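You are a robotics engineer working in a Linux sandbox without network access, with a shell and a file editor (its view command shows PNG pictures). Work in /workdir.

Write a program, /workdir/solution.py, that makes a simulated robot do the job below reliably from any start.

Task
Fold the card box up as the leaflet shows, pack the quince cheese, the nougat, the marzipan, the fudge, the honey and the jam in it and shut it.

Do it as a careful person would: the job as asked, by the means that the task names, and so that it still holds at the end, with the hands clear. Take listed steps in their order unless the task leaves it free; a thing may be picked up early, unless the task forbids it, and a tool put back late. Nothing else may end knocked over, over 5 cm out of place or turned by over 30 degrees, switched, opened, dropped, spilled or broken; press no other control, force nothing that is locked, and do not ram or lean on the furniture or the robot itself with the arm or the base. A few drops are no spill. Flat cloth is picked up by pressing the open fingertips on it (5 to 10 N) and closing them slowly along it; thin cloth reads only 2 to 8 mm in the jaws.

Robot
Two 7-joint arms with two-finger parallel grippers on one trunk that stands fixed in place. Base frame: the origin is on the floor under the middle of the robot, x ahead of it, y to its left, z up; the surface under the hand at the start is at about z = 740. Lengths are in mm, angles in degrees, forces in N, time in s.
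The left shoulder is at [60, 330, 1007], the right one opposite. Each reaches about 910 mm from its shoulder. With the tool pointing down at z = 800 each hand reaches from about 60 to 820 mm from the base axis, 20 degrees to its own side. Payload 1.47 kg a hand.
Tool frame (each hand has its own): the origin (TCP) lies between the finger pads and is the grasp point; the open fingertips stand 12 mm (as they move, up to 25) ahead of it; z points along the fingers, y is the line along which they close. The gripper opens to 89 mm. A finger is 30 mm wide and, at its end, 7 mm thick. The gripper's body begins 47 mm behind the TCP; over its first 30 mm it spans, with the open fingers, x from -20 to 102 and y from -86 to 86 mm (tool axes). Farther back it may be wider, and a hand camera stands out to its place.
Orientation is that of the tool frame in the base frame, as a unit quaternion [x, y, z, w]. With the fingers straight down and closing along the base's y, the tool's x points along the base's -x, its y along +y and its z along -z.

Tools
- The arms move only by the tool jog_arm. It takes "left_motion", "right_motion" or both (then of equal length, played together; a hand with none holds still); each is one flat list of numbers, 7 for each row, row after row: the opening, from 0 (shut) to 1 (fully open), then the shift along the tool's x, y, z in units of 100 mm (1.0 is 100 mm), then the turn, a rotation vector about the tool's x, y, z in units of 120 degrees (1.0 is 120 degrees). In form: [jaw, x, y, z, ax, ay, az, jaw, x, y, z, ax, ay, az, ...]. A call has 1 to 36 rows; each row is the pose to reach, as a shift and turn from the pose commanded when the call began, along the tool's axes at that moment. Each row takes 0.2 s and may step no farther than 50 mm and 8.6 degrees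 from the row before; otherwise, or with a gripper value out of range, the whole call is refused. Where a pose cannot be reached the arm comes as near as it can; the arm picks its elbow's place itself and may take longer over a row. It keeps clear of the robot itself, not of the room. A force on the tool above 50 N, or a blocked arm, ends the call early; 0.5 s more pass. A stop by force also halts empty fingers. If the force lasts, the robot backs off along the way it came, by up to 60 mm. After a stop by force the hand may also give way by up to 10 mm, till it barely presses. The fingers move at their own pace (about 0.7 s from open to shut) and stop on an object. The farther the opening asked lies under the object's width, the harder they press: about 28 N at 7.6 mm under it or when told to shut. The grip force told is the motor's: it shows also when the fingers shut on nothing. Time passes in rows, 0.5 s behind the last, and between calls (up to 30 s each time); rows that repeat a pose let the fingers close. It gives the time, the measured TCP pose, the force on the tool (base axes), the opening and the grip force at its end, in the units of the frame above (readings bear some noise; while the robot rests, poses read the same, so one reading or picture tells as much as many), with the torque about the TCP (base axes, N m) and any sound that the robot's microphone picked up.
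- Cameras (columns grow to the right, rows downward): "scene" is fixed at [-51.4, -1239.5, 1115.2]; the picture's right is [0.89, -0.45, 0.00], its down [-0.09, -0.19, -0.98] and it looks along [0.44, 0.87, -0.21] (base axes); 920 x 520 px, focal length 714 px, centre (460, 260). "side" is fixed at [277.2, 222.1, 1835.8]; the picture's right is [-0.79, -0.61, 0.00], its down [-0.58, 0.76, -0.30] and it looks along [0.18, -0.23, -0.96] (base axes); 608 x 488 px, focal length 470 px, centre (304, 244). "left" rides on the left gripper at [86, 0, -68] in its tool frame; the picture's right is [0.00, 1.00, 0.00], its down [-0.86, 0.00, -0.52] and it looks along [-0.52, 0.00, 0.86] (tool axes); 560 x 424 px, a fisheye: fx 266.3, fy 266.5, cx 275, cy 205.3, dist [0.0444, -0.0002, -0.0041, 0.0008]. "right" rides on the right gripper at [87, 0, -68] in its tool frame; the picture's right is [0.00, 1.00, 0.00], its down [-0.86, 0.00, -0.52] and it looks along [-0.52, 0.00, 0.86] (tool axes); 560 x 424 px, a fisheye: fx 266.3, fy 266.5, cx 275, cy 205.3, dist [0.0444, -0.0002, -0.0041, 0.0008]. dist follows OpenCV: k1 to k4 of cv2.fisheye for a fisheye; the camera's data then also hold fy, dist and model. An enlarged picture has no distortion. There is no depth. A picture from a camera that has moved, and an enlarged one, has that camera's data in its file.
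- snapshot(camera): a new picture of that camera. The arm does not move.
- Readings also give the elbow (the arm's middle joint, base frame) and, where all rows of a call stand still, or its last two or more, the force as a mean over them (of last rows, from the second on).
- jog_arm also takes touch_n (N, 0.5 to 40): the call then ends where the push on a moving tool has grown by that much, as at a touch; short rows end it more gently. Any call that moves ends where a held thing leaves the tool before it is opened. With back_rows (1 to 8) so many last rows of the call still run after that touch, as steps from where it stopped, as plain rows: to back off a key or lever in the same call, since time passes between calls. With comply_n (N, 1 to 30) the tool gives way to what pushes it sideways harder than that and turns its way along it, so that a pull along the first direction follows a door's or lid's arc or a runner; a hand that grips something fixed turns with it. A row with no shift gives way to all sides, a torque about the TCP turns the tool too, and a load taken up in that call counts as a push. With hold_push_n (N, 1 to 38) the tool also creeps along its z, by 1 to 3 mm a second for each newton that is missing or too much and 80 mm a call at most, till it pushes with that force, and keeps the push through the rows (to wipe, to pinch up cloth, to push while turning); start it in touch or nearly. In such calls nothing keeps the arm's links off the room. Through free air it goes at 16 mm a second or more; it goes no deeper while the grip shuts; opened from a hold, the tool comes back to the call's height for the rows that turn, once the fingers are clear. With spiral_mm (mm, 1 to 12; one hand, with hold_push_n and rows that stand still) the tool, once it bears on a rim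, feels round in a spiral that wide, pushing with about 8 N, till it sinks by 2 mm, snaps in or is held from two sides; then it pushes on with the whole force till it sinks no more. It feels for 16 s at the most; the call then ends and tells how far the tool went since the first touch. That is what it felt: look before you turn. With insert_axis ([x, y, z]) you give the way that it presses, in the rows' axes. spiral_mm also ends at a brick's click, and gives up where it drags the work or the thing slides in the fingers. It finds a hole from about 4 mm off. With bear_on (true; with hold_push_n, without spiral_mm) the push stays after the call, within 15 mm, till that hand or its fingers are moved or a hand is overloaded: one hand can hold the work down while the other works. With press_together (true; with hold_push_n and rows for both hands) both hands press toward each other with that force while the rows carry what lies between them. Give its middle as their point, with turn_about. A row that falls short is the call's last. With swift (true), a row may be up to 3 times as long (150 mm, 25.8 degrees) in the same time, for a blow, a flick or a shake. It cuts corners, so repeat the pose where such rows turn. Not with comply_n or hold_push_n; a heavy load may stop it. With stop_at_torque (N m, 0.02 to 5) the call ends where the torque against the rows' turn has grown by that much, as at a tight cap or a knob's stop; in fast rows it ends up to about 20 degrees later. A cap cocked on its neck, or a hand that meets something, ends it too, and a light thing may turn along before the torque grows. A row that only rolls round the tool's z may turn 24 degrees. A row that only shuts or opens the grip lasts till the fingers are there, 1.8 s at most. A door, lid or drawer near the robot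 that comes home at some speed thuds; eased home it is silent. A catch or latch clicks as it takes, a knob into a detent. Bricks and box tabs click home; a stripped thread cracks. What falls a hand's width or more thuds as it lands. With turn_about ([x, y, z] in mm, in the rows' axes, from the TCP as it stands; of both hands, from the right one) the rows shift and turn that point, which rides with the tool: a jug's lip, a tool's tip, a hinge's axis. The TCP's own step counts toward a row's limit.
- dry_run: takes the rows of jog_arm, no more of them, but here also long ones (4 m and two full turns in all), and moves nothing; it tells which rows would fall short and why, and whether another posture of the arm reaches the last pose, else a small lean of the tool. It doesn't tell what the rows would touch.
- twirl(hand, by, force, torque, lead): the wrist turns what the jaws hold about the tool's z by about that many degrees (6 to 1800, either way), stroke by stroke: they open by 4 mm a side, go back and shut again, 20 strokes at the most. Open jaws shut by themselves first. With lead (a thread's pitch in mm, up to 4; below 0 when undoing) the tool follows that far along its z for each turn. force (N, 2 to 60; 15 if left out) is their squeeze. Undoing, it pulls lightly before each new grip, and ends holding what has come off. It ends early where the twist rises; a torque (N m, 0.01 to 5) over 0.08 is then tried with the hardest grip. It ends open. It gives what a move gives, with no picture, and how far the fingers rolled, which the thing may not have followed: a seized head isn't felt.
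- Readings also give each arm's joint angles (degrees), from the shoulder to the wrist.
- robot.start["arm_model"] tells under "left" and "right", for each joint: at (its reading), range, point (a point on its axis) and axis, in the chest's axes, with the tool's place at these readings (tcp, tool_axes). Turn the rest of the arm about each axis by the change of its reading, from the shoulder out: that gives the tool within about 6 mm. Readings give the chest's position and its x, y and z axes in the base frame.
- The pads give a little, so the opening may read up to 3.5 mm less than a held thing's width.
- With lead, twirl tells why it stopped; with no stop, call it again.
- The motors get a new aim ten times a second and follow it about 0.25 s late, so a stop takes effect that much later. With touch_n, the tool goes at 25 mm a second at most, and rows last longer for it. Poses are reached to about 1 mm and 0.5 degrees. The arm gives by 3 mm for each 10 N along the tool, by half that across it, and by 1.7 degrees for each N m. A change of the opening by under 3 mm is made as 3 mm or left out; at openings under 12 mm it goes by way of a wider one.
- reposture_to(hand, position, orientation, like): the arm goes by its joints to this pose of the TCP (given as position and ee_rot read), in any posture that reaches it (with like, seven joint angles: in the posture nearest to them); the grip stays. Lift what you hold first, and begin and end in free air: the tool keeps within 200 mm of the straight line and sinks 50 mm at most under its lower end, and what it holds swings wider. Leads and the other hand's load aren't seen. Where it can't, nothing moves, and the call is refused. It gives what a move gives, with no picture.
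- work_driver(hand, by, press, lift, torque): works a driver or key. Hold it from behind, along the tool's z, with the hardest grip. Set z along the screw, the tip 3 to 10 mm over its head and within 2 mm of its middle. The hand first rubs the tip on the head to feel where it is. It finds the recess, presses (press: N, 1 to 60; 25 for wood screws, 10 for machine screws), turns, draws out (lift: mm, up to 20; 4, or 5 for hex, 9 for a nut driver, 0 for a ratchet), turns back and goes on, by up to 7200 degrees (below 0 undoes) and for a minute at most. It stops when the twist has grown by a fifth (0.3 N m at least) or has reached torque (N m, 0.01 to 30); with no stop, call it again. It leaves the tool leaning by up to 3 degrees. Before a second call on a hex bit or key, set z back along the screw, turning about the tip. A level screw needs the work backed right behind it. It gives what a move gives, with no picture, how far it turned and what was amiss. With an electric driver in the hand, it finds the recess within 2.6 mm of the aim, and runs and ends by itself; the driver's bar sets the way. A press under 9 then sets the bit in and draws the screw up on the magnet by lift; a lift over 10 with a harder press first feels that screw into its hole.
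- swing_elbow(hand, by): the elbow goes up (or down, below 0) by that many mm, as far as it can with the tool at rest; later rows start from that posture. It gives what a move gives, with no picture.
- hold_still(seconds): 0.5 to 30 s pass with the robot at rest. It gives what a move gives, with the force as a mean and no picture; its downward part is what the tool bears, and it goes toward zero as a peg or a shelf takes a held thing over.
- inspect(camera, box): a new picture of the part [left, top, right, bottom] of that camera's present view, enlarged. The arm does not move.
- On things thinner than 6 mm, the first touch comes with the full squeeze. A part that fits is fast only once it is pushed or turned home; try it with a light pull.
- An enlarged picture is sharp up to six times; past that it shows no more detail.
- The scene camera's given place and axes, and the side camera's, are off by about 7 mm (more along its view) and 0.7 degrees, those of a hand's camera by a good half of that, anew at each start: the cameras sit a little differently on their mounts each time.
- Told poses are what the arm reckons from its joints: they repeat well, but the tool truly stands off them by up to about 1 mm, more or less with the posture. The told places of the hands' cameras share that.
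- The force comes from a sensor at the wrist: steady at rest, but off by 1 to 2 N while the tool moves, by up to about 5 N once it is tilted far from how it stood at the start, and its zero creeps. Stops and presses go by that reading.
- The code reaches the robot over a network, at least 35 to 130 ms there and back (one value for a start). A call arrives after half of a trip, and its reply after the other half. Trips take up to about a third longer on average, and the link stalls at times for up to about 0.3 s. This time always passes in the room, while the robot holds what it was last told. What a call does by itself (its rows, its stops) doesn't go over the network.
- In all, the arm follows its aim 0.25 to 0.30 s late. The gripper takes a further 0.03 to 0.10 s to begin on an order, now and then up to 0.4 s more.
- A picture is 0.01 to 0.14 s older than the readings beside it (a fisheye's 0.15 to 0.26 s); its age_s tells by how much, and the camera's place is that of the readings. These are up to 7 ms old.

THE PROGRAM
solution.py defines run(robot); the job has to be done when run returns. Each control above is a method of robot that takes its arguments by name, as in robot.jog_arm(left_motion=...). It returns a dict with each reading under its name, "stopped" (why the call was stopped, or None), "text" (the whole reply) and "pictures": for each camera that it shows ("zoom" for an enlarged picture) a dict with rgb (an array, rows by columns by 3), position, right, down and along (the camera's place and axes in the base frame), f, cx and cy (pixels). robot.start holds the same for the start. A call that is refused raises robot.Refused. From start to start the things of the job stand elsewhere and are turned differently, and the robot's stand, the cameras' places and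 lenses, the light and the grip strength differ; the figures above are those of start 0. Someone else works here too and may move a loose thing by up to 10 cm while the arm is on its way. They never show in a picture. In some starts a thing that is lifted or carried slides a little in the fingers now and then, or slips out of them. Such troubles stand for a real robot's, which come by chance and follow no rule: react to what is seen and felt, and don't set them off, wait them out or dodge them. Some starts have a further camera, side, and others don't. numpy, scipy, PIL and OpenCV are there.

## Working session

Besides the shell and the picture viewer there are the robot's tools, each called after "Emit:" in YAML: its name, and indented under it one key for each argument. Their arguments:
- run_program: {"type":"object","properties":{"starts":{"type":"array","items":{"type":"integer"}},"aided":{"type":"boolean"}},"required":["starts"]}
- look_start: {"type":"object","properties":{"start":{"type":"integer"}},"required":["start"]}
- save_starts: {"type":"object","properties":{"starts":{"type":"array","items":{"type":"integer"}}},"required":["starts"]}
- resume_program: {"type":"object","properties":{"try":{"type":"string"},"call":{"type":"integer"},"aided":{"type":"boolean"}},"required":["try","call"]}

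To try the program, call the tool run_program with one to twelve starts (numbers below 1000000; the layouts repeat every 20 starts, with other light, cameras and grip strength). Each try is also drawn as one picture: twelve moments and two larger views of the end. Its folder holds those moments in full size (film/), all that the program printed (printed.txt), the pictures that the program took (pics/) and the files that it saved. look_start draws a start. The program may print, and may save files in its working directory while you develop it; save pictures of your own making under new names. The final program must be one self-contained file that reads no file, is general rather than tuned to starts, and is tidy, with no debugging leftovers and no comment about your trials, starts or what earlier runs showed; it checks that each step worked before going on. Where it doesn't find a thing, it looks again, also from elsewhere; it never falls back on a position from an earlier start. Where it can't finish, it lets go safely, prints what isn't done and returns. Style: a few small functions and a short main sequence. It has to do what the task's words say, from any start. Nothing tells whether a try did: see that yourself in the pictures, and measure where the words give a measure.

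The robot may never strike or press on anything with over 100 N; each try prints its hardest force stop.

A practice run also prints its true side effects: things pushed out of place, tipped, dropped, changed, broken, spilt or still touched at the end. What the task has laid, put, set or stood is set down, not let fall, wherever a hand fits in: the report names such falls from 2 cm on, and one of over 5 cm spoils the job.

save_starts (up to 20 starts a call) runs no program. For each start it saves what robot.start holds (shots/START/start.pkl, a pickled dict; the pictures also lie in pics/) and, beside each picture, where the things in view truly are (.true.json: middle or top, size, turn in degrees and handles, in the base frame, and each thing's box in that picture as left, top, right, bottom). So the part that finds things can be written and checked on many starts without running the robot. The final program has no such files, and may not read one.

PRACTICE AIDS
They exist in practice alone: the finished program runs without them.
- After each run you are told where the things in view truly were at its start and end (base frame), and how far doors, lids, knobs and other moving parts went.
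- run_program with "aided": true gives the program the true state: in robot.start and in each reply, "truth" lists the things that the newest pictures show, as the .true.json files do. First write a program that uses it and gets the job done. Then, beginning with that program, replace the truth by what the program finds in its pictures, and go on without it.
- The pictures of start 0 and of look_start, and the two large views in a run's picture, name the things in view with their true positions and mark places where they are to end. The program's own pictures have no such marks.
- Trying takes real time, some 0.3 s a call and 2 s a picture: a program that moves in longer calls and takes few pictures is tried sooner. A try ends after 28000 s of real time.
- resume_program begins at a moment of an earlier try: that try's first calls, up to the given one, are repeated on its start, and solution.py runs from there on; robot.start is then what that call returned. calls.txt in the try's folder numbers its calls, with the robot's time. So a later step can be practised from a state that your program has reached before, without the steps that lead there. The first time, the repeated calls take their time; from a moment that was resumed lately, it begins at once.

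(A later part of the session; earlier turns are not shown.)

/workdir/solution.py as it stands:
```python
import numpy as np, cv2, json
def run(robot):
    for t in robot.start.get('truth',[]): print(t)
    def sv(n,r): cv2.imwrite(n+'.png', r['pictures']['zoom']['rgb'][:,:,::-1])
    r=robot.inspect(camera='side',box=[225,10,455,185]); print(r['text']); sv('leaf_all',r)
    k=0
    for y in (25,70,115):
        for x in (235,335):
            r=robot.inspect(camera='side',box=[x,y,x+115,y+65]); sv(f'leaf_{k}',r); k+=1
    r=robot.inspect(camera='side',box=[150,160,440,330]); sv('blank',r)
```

View /workdir/tmp/leaf.png

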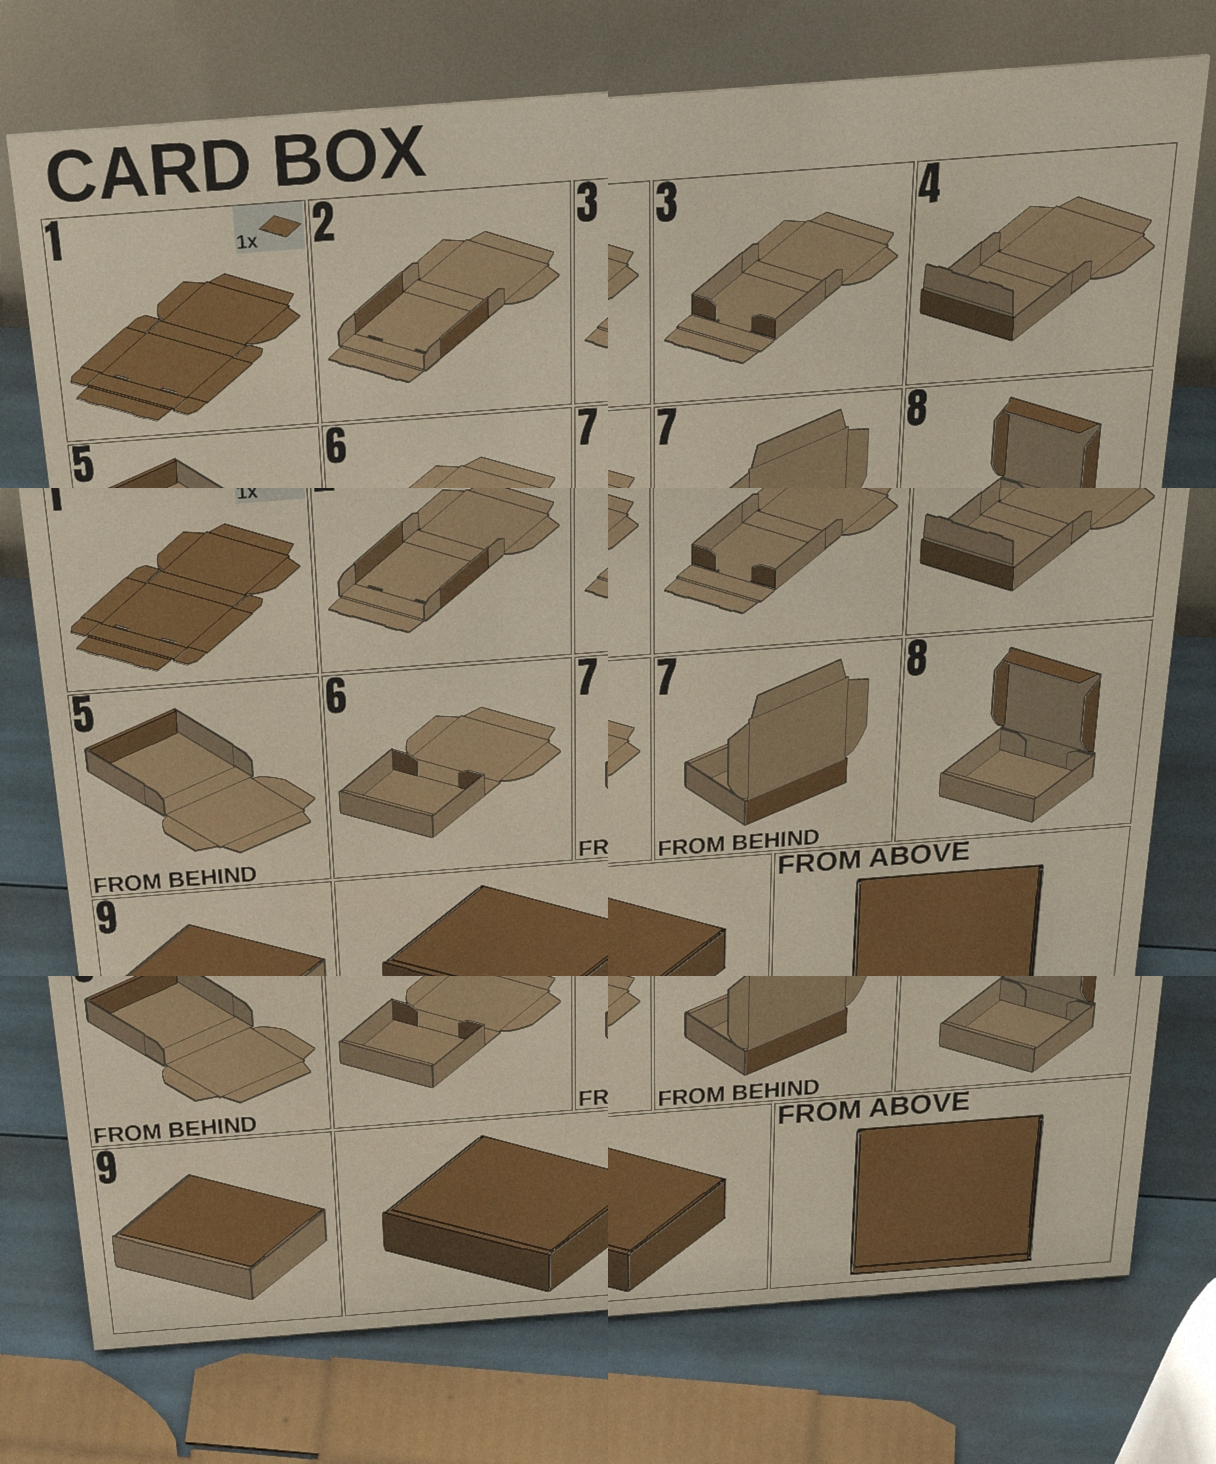

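```bash
cd /workdir; python3 -c "
import json,glob,pickle,numpy as np
acc={}
for s in range(20):
    th={}
    for f in sorted(glob.glob(f'shots/{s}/pics/*.true.json')):
        for t in json.load(open(f))['things']: th[t['name']]=t
    b=th['card box']; a=np.radians(b['yaw'])
    # refine yaw using parts
    R=np.array([[np.cos(a),np.sin(a),0],[-np.sin(a),np.cos(a),0],[0,0,1]])
    c=np.array(b['centre']); c[2]=740
    for n,t in th.items():
        if 'pivot' in t:
            acc.setdefault(n,[]).append(np.r_[R@(t['centre']-c),R@(t['pivot']-c),R@np.array(t['axis']),R@(t['handles'][0]-c) if 'handles' in t else [0,0,0]])
np.set_printoptions(precision=1,suppress=True,linewidth=200)
for n,v in sorted(acc.items()): print(f'{n:30s}',len(v),np.mean(v,0))
"; cat runs/002_start10/calls.txt; head -c 1500 runs/002_start10/printed.txt
```

```text
card box back wall             15 [  0.1 117.1   1.    0.1  91.6   1.    1.   -0.    0.    0.    0.    0. ]
card box front wall            14 [  -0.3 -117.5    1.    -0.2  -91.5    1.    -1.     0.     0.     0.     0.     0. ]
card box inner wall            16 [  -0.3 -174.7    1.    -0.2 -149.6    1.    -1.     0.     0.    -0.4 -191.8    1. ]
card box left back ear         7 [-131.8  117.     1.  -132.7   88.3    1.     1.    -0.     0.  -121.5  138.9    1. ]
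card box left front ear        9 [-132.3 -117.4    1.  -133.   -87.9    1.    -1.     0.     0.  -122.2 -139.9    1. ]
card box left lid wing         14 [-121.8  232.6    1.  -101.7  229.4    1.     0.     1.     0.  -136.7  244.6    1. ]
card box left side             6 [-132.3   -0.2    1.  -106.3   -0.     1.     0.     1.     0.     0.     0.     0. ]
card box lid                   19 [  0.  229.2   1.   -0.  142.5   1.    1.   -0.    0.    0.    0.    0. ]
card box lid flap              14 [  0.2 336.7   1.   -0.  315.5   1.    1.   -0.    0.    0.1 350.4   1. ]
card box right back ear        7 [132.1 116.7   1.  133.   88.1   1.    1.   -0.    0.  127.9 138.6   1. ]
card box right front ear       4 [ 132.  -117.4    1.   132.4  -88.3    1.    -1.     0.     0.   127.8 -140.3    1. ]
card box right lid wing        13 [122.2 232.5   1.  102.2 229.1   1.   -0.   -1.    0.  137.1 244.2   1. ]
card box right side            5 [132.3   0.2   1.  106.6  -0.1   1.   -0.   -1.    0.    0.    0.    0. ]
card box wall top              16 [  -0.2 -146.2    1.    -0.2 -142.6    1.    -1.     0.     0.     0.     0.     0. ]
1 0.1 s inspect
2 0.1 s inspect
3 0.2 s inspect
4 0.3 s inspect
5 0.3 s inspect
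6 0.4 s inspect
7 0.5 s inspect
8 0.5 s inspect
{'name': 'card box', 'centre': [588.0, 40.0, 741.0], 'size': [213.0, 183.0, 3.0], 'yaw': -1.0, 'tilt': 0, 'foot_top_z': [740.0, 743.0]}
{'name': 'quince cheese', 'centre': [803.0, 413.0, 750.0], 'size': [56.0, 44.0, 20.0], 'yaw': 116.0, 'tilt': 0, 'foot_top_z': [740.0, 760.0]}
{'name': 'card box inside', 'top': [588.0, 41.0, 743.0], 'size': [186.0, 146.0], 'yaw': -1.0}
{'name': 'nougat', 'centre': [600.0, 450.0, 749.0], 'size': [30.0, 72.0, 18.0], 'yaw': -59.0, 'tilt': 0, 'foot_top_z': [740.0, 758.0]}
{'name': 'marzipan', 'centre': [413.0, 550.0, 749.0], 'size': [30.0, 72.0, 18.0], 'yaw': 13.0, 'tilt': 0, 'foot_top_z': [740.0, 758.0]}
{'name': 'fudge', 'centre': [434.0, -211.0, 750.0], 'size': [56.0, 44.0, 20.0], 'yaw': -40.0, 'tilt': 0, 'foot_top_z': [740.0, 760.0]}
{'name': 'honey', 'centre': [472.0, -385.0, 751.0], 'size': [48.0, 48.0, 22.0], 'yaw': -117.0, 'tilt': 0, 'foot_top_z': [740.0, 762.0]}
{'name': 'jam', 'centre': [553.0, -275.0, 751.0], 'size': [48.0, 48.0, 22.0], 'yaw': 88.0, 'tilt': 0, 'foot_top_z': [740.0, 762.0]}
{'name': 'card box left front ear', 'centre': [453.0, -75.0, 741.0], 'handles': [[463.0, -97.0, 741.0]], 'moves': 'turns', 'axis': [-1.0, 0.03, 0.0], 'pivot': [453.0, -45.0, 741.0], 'now': -0.0, 'shut_open': [90.0, 0.0]}
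{'name': 'card box left lid wing', 'centre': [472.0, 275.0, 741.0], 'handles': [[457.0, 287.0, 741.0]], 'moves': 'turns', 'axis': [0.03, 1.0, 0.0], 'pivot': [492.0, 271.0, 741.0], 'now': 0.0, 'shut_open': [90.0, 0.0]}
{'name': 'card 
```

View /workdir/runs/002_start10/blank.png

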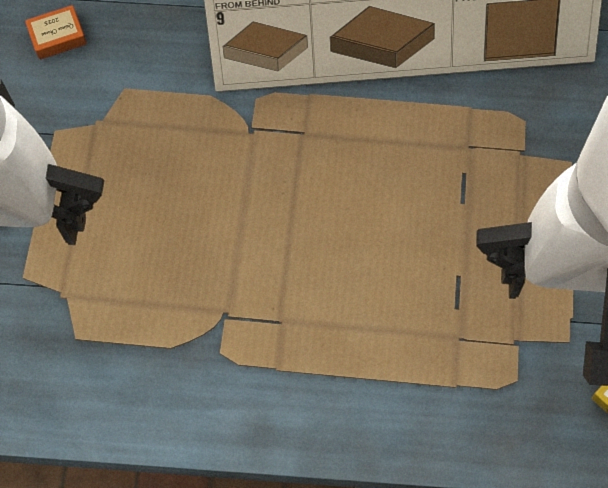

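View /workdir/runs/002_start10/film.png

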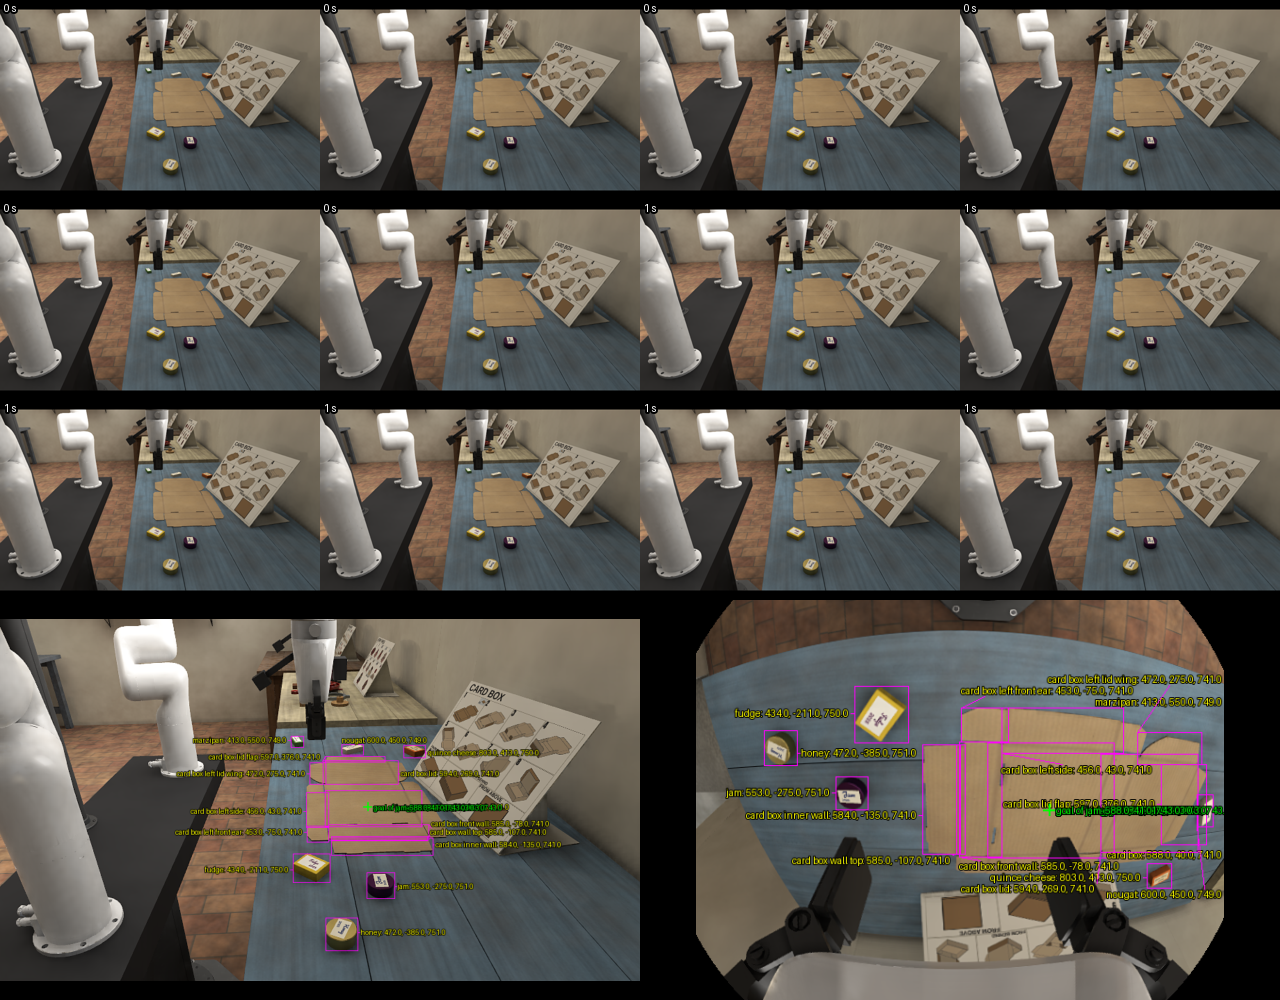

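```bash
mkdir -p /workdir/dev; cd /workdir; cat > dev/lib0.py <<'EOF'
import numpy as np, cv2, json, time
from scipy.spatial.transform import Rotation as Rot, Slerp

def project(pic, P):
    P=np.asarray(P,float)
    d=P-np.asarray(pic['position'])
    x,y,z=d@np.asarray(pic['right']),d@np.asarray(pic['down']),d@np.asarray(pic['along'])
    if pic.get('model')=='fisheye':
        r=np.hypot(x,y)+1e-9; th=np.arctan2(r,z); k=pic['dist']
        s=th*(1+k[0]*th**2+k[1]*th**4+k[2]*th**6+k[3]*th**8)/r
    else: s=1/np.maximum(z,1e-6)
    return np.stack([pic['cx']+pic['f']*x*s,pic['cy']+pic.get('fy',pic['f'])*y*s],-1)

def yawR(a):
    return Rot.from_euler('z',a,degrees=True).as_matrix()

def rectify(pic,c,yaw,z,ur,vr,k=2):
    u,v=np.meshgrid(np.arange(ur[0],ur[1],1/k),np.arange(vr[0],vr[1],1/k),indexing='ij')
    P=np.stack([u,v,0*u],-1)@yawR(yaw).T+[c[0],c[1],z]
    m=project(pic,P).astype(np.float32)
    return cv2.remap(pic['rgb'],m[...,0],m[...,1],cv2.INTER_CUBIC)

def loadpic(base):
    p=json.load(open(base+'.json')); p['rgb']=cv2.imread(base+'.png')[:,:,::-1].copy(); return p
EOF
cat > dev/exp.py <<'EOF'
def run(robot):
    def sv(n,r): cv2.imwrite(n+'.png', r['pictures']['zoom']['rgb'][:,:,::-1])
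    t=time.time()
    r=robot.jog_arm(left_motion=[1,0,0,0,0,0,0]*2); print(time.time()-t, r['text'], list(r), type(r['pictures']), list(r['pictures']))
    sc=robot.start['pictures']['scene']
    def zoom(n,P,w):
        c=project(sc,P); d=np.linalg.norm(np.array(P)-sc['position']); h=w*sc['f']/d/2
        sv(n,robot.inspect(camera='scene',box=[c[0]-h*1.77,c[1]-h,c[0]+h*1.77,c[1]+h]))
    # left hand down to 860 and turned so that it is seen along x or y
    def move(hand,p,R,jaw):
        r=robot.hold_still(seconds=0.5)
        p0=np.array(r[hand+'_position']); R0=Rot.from_quat(r[hand+'_ee_rot'])
        d=R0.inv().apply(np.array(p)-p0); w=(R0.inv()*R).as_rotvec(degrees=True)
        n=int(max(np.linalg.norm(d)/40,np.linalg.norm(w)/8,5))+1
        rows=[]
        for i in range(1,n+1): rows+=[jaw,*(d*i/n/100),*(w*i/n/120)]
        t=time.time()
        r=robot.jog_arm(**{hand+'_motion':rows}); print(time.time()-t,n,r['text'])
        return r
    P=np.array([450,330,800.])
    v=P-sc['position']; a=np.degrees(np.arctan2(v[1],v[0])); print('view az',a)
    D=Rot.from_quat([0,1,0,0])
    for nm,yaw in (('x',a+180),('y',a+90)):
        yaw=(yaw+180)%360-180
        if abs(yaw)>100: yaw=(yaw+360)%360-180
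        R=Rot.from_euler('z',yaw,degrees=True)*D
        for jaw in (1,0.5,0):
            move('left',P,R,jaw); zoom(f'g{nm}_{jaw}',P+[0,0,40],170)
        zoom(f'g{nm}_all',P+[0,0,140],380)
EOF
cat dev/lib0.py dev/exp.py > solution.py
python3 -c "
import sys; sys.path.insert(0,'dev')
from lib0 import *
p=loadpic('shots/1/pics/000_left')
for s,cam,c,y in [(6,'left',(516.4,-27),-3.2)]:
    p=loadpic(f'shots/{s}/pics/000_{cam}')
    im=rectify(p,c,y,743,(-180,180),(-220,380),3)
    for u in range(-150,151,50): cv2.putText(im,str(u),(0,(u+180)*3+5),0,0.5,(255,255,0),1); cv2.line(im,(40,(u+180)*3),(60,(u+180)*3),(255,255,0))
    for v in range(-200,351,50): cv2.putText(im,str(v),((v+220)*3-15,15),0,0.5,(255,255,0),1); cv2.line(im,((v+220)*3,20),((v+220)*3,40),(255,255,0))
    cv2.imwrite('tmp/rect.png',im[:,:,::-1])
"
```

```text
(no output)
```

View /workdir/tmp/rect.png

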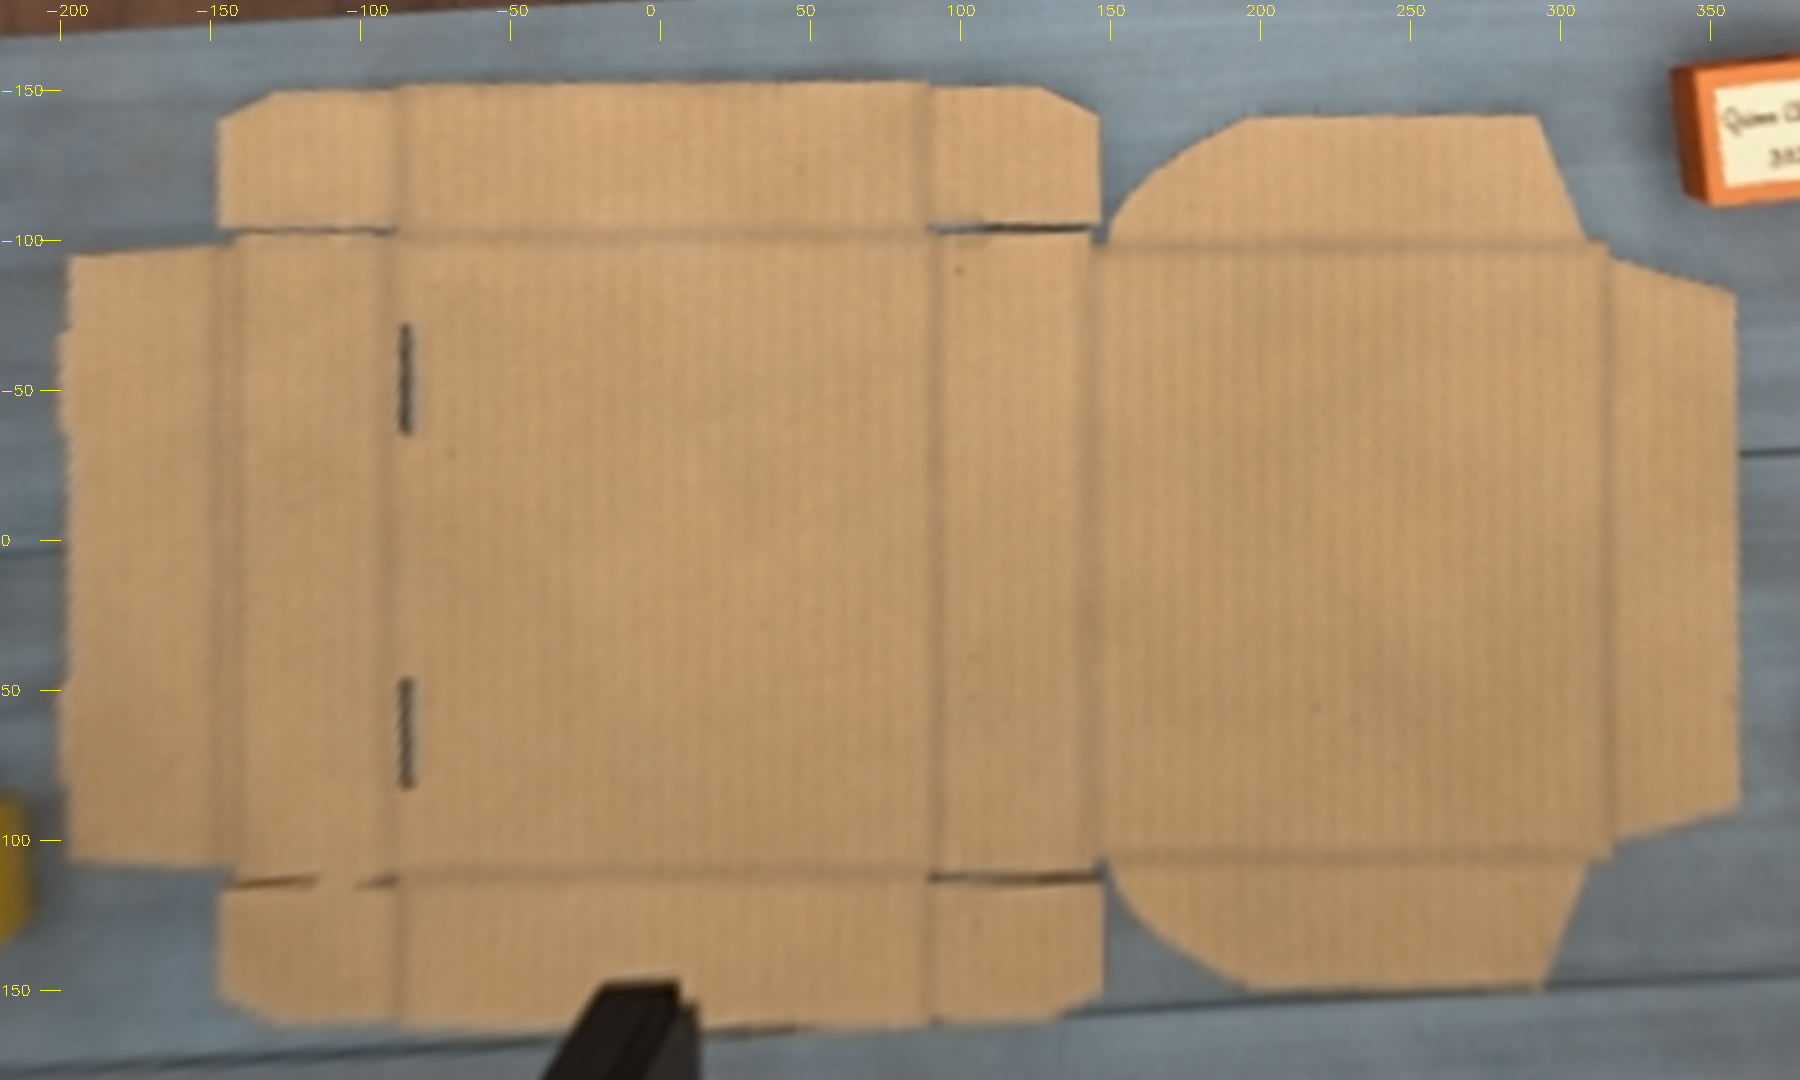

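Emit:
run_program:
  starts: [17]
  aided: true

```text
start 17: the program ran to its end; ended at 20 s after 21 calls; force stops 0; side effects: none; picture: runs/003_start17/film.png
truly, at the start (base frame, mm): card box middle [497.0, 35.0, 741.0], turned -14.0 degrees; quince cheese middle [337.0, 368.0, 750.0], turned -48.0 degrees; card box inside top [497.0, 37.0, 743.0], turned -14.0 degrees; nougat middle [651.0, 445.0, 749.0], turned 43.0 degrees; marzipan middle [486.0, 482.0, 749.0], turned -48.0 degrees; fudge middle [359.0, -212.0, 750.0], turned -156.0 degrees; honey middle [520.0, -393.0, 751.0], turned 90.0 degrees; jam middle [608.0, -340.0, 751.0], turned -62.0 degrees; card box left lid wing middle [435.0, 291.0, 741.0], turned to 0.0 degrees (shut 90.0, open 0.0); card box lid middle [552.0, 258.0, 741.0], turned to 0.0 degrees (shut 90.0, open 0.0); card box lid flap middle [579.0, 362.0, 741.0], turned to 0.0 degrees (shut 90.0, open 0.0); card box inner wall middle [454.0, -134.0, 741.0], turned to -0.0 degrees (shut 90.0, open 0.0); card box wall top middle [461.0, -106.0, 741.0], turned to -0.0 degrees (shut 90.0, open 0.0); card box front wall middle [468.0, -78.0, 741.0], turned to -0.0 degrees (shut 90.0, open 0.0); card box back wall middle [525.0, 149.0, 741.0], turned to -0.0 degrees (shut 90.0, open 0.0); card box left back ear middle [397.0, 181.0, 741.0], turned to 0.0 degrees (shut 90.0, open 0.0)
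truly, at the end (base frame, mm): card box middle [497.0, 35.0, 741.0], turned -14.0 degrees; quince cheese middle [337.0, 368.0, 750.0], turned -48.0 degrees; card box inside top [497.0, 37.0, 743.0], turned -14.0 degrees; nougat middle [651.0, 445.0, 749.0], turned 43.0 degrees; marzipan middle [486.0, 482.0, 749.0], turned -48.0 degrees; fudge middle [359.0, -212.0, 750.0], turned -156.0 degrees; honey middle [520.0, -393.0, 751.0], turned 90.0 degrees; jam middle [608.0, -340.0, 751.0], turned -62.0 degrees; card box left lid wing middle [435.0, 291.0, 741.0], turned to 0.0 degrees (shut 90.0, open 0.0); card box lid middle [552.0, 258.0, 741.0], turned to 0.0 degrees (shut 90.0, open 0.0); card box lid flap middle [579.0, 362.0, 741.0], turned to 0.0 degrees (shut 90.0, open 0.0); card box left back ear middle [397.0, 181.0, 741.0], turned to 0.0 degrees (shut 90.0, open 0.0); card box back wall middle [525.0, 149.0, 741.0], turned to -0.0 degrees (shut 90.0, open 0.0); card box right lid wing middle [672.0, 231.0, 741.0], turned to 0.0 degrees (shut 90.0, open 0.0); card box left side middle [369.0, 67.0, 741.0], turned to 0.0 degrees (shut 90.0, open 0.0); card box right back ear middle [653.0, 117.0, 741.0], turned to 0.0 degrees (shut 90.0, open 0.0)
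truly, parts that move: card box left lid wing turns from 90 (shut) to 0 (open) degrees: 0 at the start, 0 to 0 on the way, 0 at the end; card box lid turns from 90 (shut) to 0 (open) degrees: 0 at the start, 0 to 0 on the way, 0 at the end; card box lid flap turns from 90 (shut) to 0 (open) degrees: 0 at the start, 0 to 0 on the way, 0 at the end; card box inner wall turns from 90 (shut) to 0 (open) degrees: -0 at the start, -0 to -0 on the way, -0 at the end; card box wall top turns from 90 (shut) to 0 (open) degrees: -0 at the start, -0 to -0 on the way, -0 at the end; card box front wall turns from 90 (shut) to 0 (open) degrees: -0 at the start, -0 to -0 on the way, -0 at the end; card box back wall turns from 90 (shut) to 0 (open) degrees: -0 at the start, -0 to -0 on the way, -0 at the end; card box left back ear turns from 90 (shut) to 0 (open) degrees: 0 at the start, 0 to 0 on the way, 0 at the end
 0.1, 1007.0]
chest axes: [[1.0, 0.0, 0.0], [0.0, 1.0, 0.0], [0.0, 0.0, 1.0]]
2.974294424057007 8 time_s: 13.5
left_position: [449.3, 330.7, 800.0]
left_ee_rot: [-0.098, 0.995, 0.004, -0.001]
left_ft_force: [0.3, 0.5, -0.3]
left_wrist_torque: [-0.07, 0.04, 0.0]
left_gripper_width: 88.8
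left_gripper_force: 0.1
left_joint angles: [96.3, -96.6, -81.3, 137.6, -88.2, 101.3, -115.2]
left_elbow: [143.9, 614.1, 981.0]
right_position: [428.3, -176.8, 1052.1]
right_ee_rot: [0.001, 1.0, 0.0, 0.001]
right_ft_force: [-0.2, 0.1, 0.0]
right_wrist_torque: [-0.01, -0.04, 0.0]
right_gripper_width: 88.8
right_gripper_force: 0.0
right_joint angles: [83.7, -26.9, -49.5, 118.3, -20.5, 80.4, -138.9]
right_elbow: [87.9, -436.0, 1283.9]
left joints allow a turn about the tool's z of: [60.0, -290.0]
chest position: [0.1, 0.1, 1007.0]
chest axes: [[1.0, 0.0, 0.0], [0.0, 1.0, 0.0], [0.0, 0.0, 1.0]]
1.917790412902832 6 time_s: 16.6
left_position: [450.3, 330.2, 800.2]
left_ee_rot: [-0.1, 0.995, -0.001, -0.002]
left_ft_force: [-0.5, 0.5, -0.5]
left_wrist_torque: [-0.07, -0.08, 0.0]
left_gripper_width: 44.8
left_gripper_force: 0.1
left_joint angles: [96.1, -96.9, -81.3, 137.5, -88.1, 100.9, -115.1]
left_elbow: [143.0, 615.0, 980.0]
right_position: [428.3, -176.9, 1052.1]
right_ee_rot: [0.001, 1.0, 0.0, 0.001]
right_ft_force: [-0.2, 0.0, 0.0]
right_wrist_torque: [-0.01, -0.03, 0.0]
right_gripper_width: 88.8
right_gripper_force: 0.1
right_joint angles: [83.7, -26.9, -49.5, 118.4, -20.5, 80.4, -138.9]
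right_elbow: [87.9, -436.0, 1283.9]
left joints allow a turn about the tool's z of: [60.0, -290.0]
chest position: [0.1, 0.1, 1007.0]
chest axes: [[1.0, 0.0, 0.0], [0.0, 1.0, 0.0], [0.0, 0.0, 1.0]]
2.5118961334228516 6 time_s: 20.1
left_position: [450.2, 330.1, 800.2]
left_ee_rot: [-0.105, 0.994, -0.001, 0.003]
left_ft_force: [-0.4, -0.1, -0.6]
left_wrist_torque: [0.01, -0.06, 0.0]
left_gripper_width: 0.0
left_gripper_force: 22.7
left_joint angles: [95.8, -96.9, -81.4, 138.0, -88.5, 100.6, -114.6]
left_elbow: [140.9, 615.0, 980.0]
right_position: [428.3, -176.9, 1052.1]
right_ee_rot: [0.001, 1.0, 0.0, 0.001]
right_ft_force: [-0.1, 0.1, 0.0]
right_wrist_torque: [-0.01, -0.03, 0.0]
right_gripper_width: 88.8
right_gripper_force: 0.0
right_joint angles: [83.7, -26.9, -49.5, 118.4, -20.5, 80.4, -138.9]
right_elbow: [87.9, -436.0, 1283.9]
left joints allow a turn about the tool's z of: [60.0, -290.0]
chest position: [0.1, 0.1, 1007.0]
chest axes: [[1.0, 0.0, 0.0], [0.0, 1.0, 0.0], [0.0, 0.0, 1.0]]
```

```bash
cd /workdir; grep -E "^[0-9]+\.[0-9]+ " runs/003_start17/printed.txt | cut -c1-100; grep -A3 "chest axes" runs/003_start17/printed.txt | head -5 | cut -c1-700; ls runs/003_start17/pics | head -20; python3 -c "
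import cv2,numpy as np,glob
d='runs/003_start17/'
rows=[]
for n in 'xy':
    ims=[cv2.imread(d+f'g{n}_{j}.png')[:,230:690] for j in ('1','0.5','0','all')]
    rows.append(np.hstack(ims))
cv2.imwrite('tmp/g.png',np.vstack(rows))
"
```

```text
1.206289291381836 time_s: 1.1
2.372791051864624 10 time_s: 4.3
2.02197003364563 6 time_s: 7.1
1.696974754333496 6 time_s: 9.8
2.974294424057007 8 time_s: 13.5
1.917790412902832 6 time_s: 16.6
2.5118961334228516 6 time_s: 20.1
chest axes: [[1.0, 0.0, 0.0], [0.0, 1.0, 0.0], [0.0, 0.0, 1.0]] ['stopped', 'text', 'time_s', 'left_position', 'left_ee_rot', 'left_ft_force', 'left_mean force', 'left_wrist_torque', 'left_gripper_width', 'left_gripper_force', 'left_joint angles', 'left_elbow', 'right_position', 'right_ee_rot', 'right_ft_force', 'right_mean force', 'right_wrist_torque', 'right_gripper_width', 'right_gripper_force', 'right_joint angles', 'right_elbow', "left joints allow a turn about the tool's z of", 'chest position', 'chest axes', 'truth', 'pictures'] <class 'dict'> []
view az -78.50540942935037
2.372791051864624 10 time_s: 4.3
left_position: [466.0, 323.2, 875.2]
--
000_left.json
000_left.png
000_right.json
000_right.png
000_scene.json
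000_scene.png
000_side.json
000_side.png
004_zoom.json
004_zoom.png
008_zoom.json
008_zoom.png
011_zoom.json
011_zoom.png
012_zoom.json
012_zoom.png
016_zoom.json
016_zoom.png
020_zoom.json
020_zoom.png
```

View /workdir/tmp/g.png

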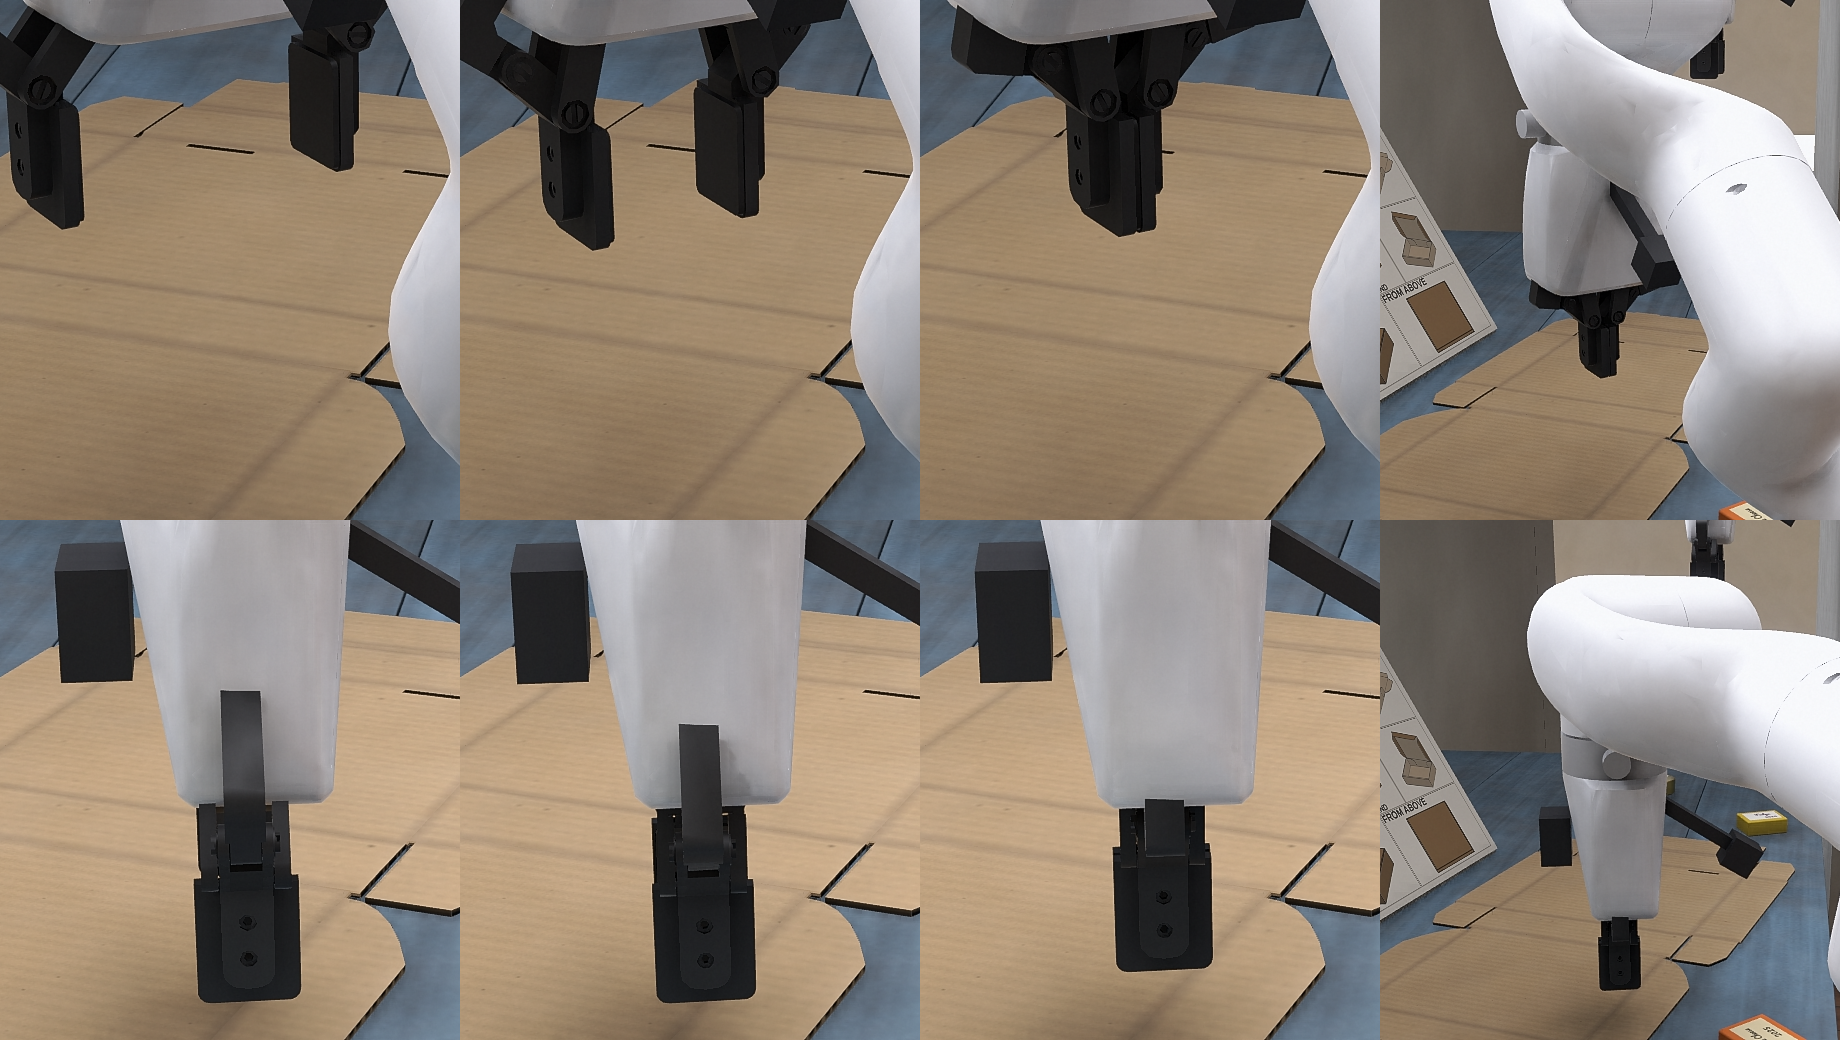

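```bash
cd /workdir; cat > dev/lib1.py <<'EOF'

np.set_printoptions(precision=1,suppress=True,linewidth=220)
DOWN=np.diag([-1.,1,-1]); HANDS=('left','right'); TABLE=740.
def rv(v): return Rot.from_rotvec(v,degrees=True).as_matrix()
def tipz(w): return 12+np.sqrt(55**2-(35.465-(88.9-w)/2)**2)-42.04
class Pose:
    def __init__(s,p,R,w): s.p,s.R,s.w=np.array(p,float),np.array(R),float(w)
    def moved(s,d=(0,0,0),w=None): return Pose(s.p+d,s.R,s.w if w is None else w)
LOG=open('log.txt','w')
def log(*a):
    print(*a,file=LOG,flush=True)
SHORT={'left side':'Ls','right side':'Rs','left front ear':'Lfe','right front ear':'Rfe','left back ear':'Lbe','right back ear':'Rbe','front wall':'fw','wall top':'wt','inner wall':'iw','back wall':'bw','lid':'lid','lid flap':'flap','left lid wing':'Lw','right lid wing':'Rw'}
class Arms:
    def __init__(s,robot):
        s.robot=robot; s.r=robot.start; s.cmd={h:s.measured(h) for h in HANDS}; s.truth={}; s.n=0; s.note(s.r)
    def measured(s,h): return Pose(s.r[h+'_position'],Rot.from_quat(s.r[h+'_ee_rot']).as_matrix(),s.r[h+'_gripper_width'])
    def force(s,h): return np.array(s.r.get(h+'_mean force',s.r[h+'_ft_force']))
    def note(s,r):
        s.now={t['name']:t for t in r.get('truth',[])}; s.truth.update(s.now)
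    def sync(s,h):
        m=s.measured(h); f=m.R.T@s.force(h)
        s.cmd[h]=Pose(m.p-(m.R@(f*[.15,.15,.3]) if np.linalg.norm(f)>3 else 0),m.R,s.cmd[h].w)
    def state(s,tag=''):
        b=s.truth.get('card box',{})
        a=' '.join(f"{SHORT[n[9:]]}={t['now']:.0f}" for n,t in sorted(s.now.items()) if 'now' in t)
        e=' '.join(f"{h[0].upper()}:e{s.measured(h).p-s.cmd[h].p}F{s.force(h)}w{s.r[h+'_gripper_width']:.0f}" for h in HANDS)
        snd=[l for l in s.r['text'].split('\n') if 'sound' in l or 'heard' in l or 'short' in l]
        log(f"#{s.n} t{s.r['time_s']:.0f} {tag} | {b.get('centre')} y{b.get('yaw')} t{b.get('tilt')} {a} | {e}",s.r['stopped'] or '',*snd)
    def call(s,name,**k):
        r=getattr(s.robot,name)(**k); s.n+=1; s.note(r)
        print(f'#{s.n}',name,r['text'],file=FULL,flush=True)
        if 'left_position' in r: s.r=r
        return r
    def go(s,left=None,right=None,speed=150,turn=40,tag='',**opt):
        ways={h:(w if isinstance(w,list) else [w]) for h,w in (('left',left),('right',right)) if w is not None}
        m=max(map(len,ways.values())); rows={h:[] for h in ways}; at={h:s.cmd[h] for h in ways}
        for i in range(m):
            to={h:w[min(i,len(w)-1)] for h,w in ways.items()}
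            n=1
            for h in ways:
                n=max(n,np.linalg.norm(to[h].p-at[h].p)/(speed*.2),np.degrees(Rot.from_matrix(at[h].R.T@to[h].R).magnitude())/(turn*.2))
            n=int(np.ceil(n-1e-6))
            for h in ways:
                a,b=at[h],to[h]; w=Rot.from_matrix(a.R.T@b.R).as_rotvec(degrees=True)
                rows[h]+=[Pose(a.p+(b.p-a.p)*k/n,a.R@rv(w*k/n),a.w+(b.w-a.w)*k/n) for k in range(1,n+1)]
            at=to
        total=len(next(iter(rows.values()))); step=20
        step=int(np.ceil(total/np.ceil(total/36)))
        for i in range(0,total,step):
            k={}
            for h in ways:
                c=s.cmd[h]
                k[h+'_motion']=[float(x) for q in rows[h][i:i+step] for x in (min(1,max(0,q.w/88.9)),*(c.R.T@(q.p-c.p)/100),*(Rot.from_matrix(c.R.T@q.R).as_rotvec(degrees=True)/120))]
            r=s.call('jog_arm',**k,**opt)
            for h in ways:
                s.cmd[h]=rows[h][i:i+step][-1]
                if r['stopped'] or 'hold_push_n' in opt: s.sync(h)
            if r['stopped']: break
        s.state(tag)
        return r['stopped']
    def wait(s,t,tag=''):
        s.call('hold_still',seconds=t); s.state(tag)
    def zoom(s,name,P,w=300,cam='scene'):
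        sc=s.robot.start['pictures'].get(cam) or CAMS[cam]
        c=project(sc,P); h=w*sc['f']/np.linalg.norm(np.array(P)-sc['position'])/2; a=1.77 if cam=='scene' else 1.25
        W,H=(920,520) if cam=='scene' else (608,488)
        r=s.call('inspect',camera=cam,box=[max(0,c[0]-h),max(0,c[1]-h/a),min(W,c[0]+h),min(H,c[1]+h/a)])
        cv2.imwrite(f'z_{s.n:03d}_{name}.png',r['pictures']['zoom']['rgb'][:,:,::-1])
    def snap(s,cam,name=''):
        r=s.call('snapshot',camera=cam); p=r['pictures'][cam]
        cv2.imwrite(f'z_{s.n:03d}_{cam}_{name}.png',p['rgb'][:,:,::-1]); return p
FULL=open('full.txt','w')
class Frame:
    def __init__(s,c,yaw): s.c=np.array([c[0],c[1],TABLE]); s.yaw=yaw; s.R=yawR(yaw)
    def P(s,u,v,z=0): return s.c+s.R@[u,v,z]
    def pose(s,tip,yaw=0,lean=(0,0),w=0,at=(0,0,0)):
        """lean: degrees that the body leans toward +u, +v; at: offset from the middle of the tips (tool axes)."""
        R=s.R@rv([-lean[1],lean[0],0])@yawR(yaw)@DOWN
        return Pose(s.P(*tip)-R@(np.array(at,float)+[0,0,tipz(w)]),R,w)
def true_frame(A):
    b=A.truth['card box']; yaw=b['yaw']
    for n in ('card box lid','card box back wall','card box front wall'):
        pass
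    t=A.now.get('card box lid'); 
    if t and abs(A.now.get('card box back wall',{'now':0})['now'])<2 and abs(t['now'])<2:
        d=np.array(t['centre'])-b['centre']; yaw=np.degrees(np.arctan2(-d[0],d[1]))
    return Frame(b['centre'],yaw)
EOF
cat > dev/exp.py <<'EOF'
def run(robot):
    A=Arms(robot); B=true_frame(A)
    L=lambda z: B.pose((0,72,z),0,(0,25))
    Rp=lambda u,z: B.pose((u,-40,z),0,(0,0),at=(-15,0,0))
    A.go(L(60),Rp(-165,120)); A.go(L(15),Rp(-165,15))
    A.go(left=L(-5),touch_n=3,speed=20,tag='touchL'); log(A.measured('left').p-L(0).p)
    A.go(right=Rp(-165,-5),touch_n=3,speed=20,tag='touchR'); dz=(A.measured('right').p-Rp(-165,0).p); log(dz)
    A.wait(.5)
    A.go(left=A.cmd['left'].moved((0,0,-4)),tag='press')
    A.go(right=Rp(-165,dz[2]+1.2),tag='up')
    A.go(right=Rp(-150,dz[2]+1.2),touch_n=3,speed=10,tag='edge'); log(B.R.T@(A.measured('right').p-Rp(0,0).p))
    A.zoom('edge',B.P(-120,0,20),300)
    for a in (0,10,20,35,50):
        r=49.5
        A.go(right=Rp(-106.5-r*np.cos(np.radians(a)),1+r*np.sin(np.radians(a))*0.85),speed=30,tag=f'arc{a}')
    A.zoom('50',B.P(-120,0,20),300)
    for u in (-125,-108,-100,-90,-80,-70):
        A.go(right=Rp(u,33),speed=30,tag=f'push{u}')
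        A.go(right=Rp(-150,33),speed=60,tag=f'back')
    A.zoom('end',B.P(-120,0,20),300)
    A.wait(5); A.wait(20)
EOF
cat > dev/mk.sh <<'EOF'
#!/bin/bash
cd /workdir; cat dev/lib0.py dev/lib1.py ${1:-dev/exp.py} > solution.py
EOF
chmod +x dev/mk.sh; dev/mk.sh
cat > dev/mont.py <<'EOF'
import sys,glob,cv2,numpy as np,os
d=sorted(glob.glob('/workdir/runs/*'),key=os.path.getmtime)[-1] if len(sys.argv)<2 or sys.argv[1]=='-' else glob.glob('/workdir/runs/'+sys.argv[1]+'*')[0]
pat=sys.argv[2] if len(sys.argv)>2 else 'z_*'
W=int(sys.argv[3]) if len(sys.argv)>3 else 600
fs=sorted(glob.glob(d+'/'+pat+'.png')); ims=[]
for f in fs:
    i=cv2.imread(f); i=cv2.resize(i,(W,int(W*i.shape[0]/i.shape[1])),interpolation=cv2.INTER_AREA)
    cv2.putText(i,os.path.basename(f)[2:-4],(5,18),0,0.6,(0,255,255),2); ims.append(i)
n=min(len(ims),max(1,1800//W)); rows=[]
for r in range(0,len(ims),n):
    g=ims[r:r+n]; h=max(i.shape[0] for i in g)
    g=[cv2.copyMakeBorder(i,0,h-i.shape[0],0,0,0) for i in g]+[np.zeros((h,W,3),np.uint8)]*(n-len(g)); rows.append(np.hstack(g))
cv2.imwrite('/workdir/tmp/m.png',np.vstack(rows)); print(d,len(fs))
EOF
cat > dev/last <<'EOF'
#!/bin/bash
ls -dt /workdir/runs/* | head -1
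EOF
chmod +x dev/last
```

```text
(no output)
```

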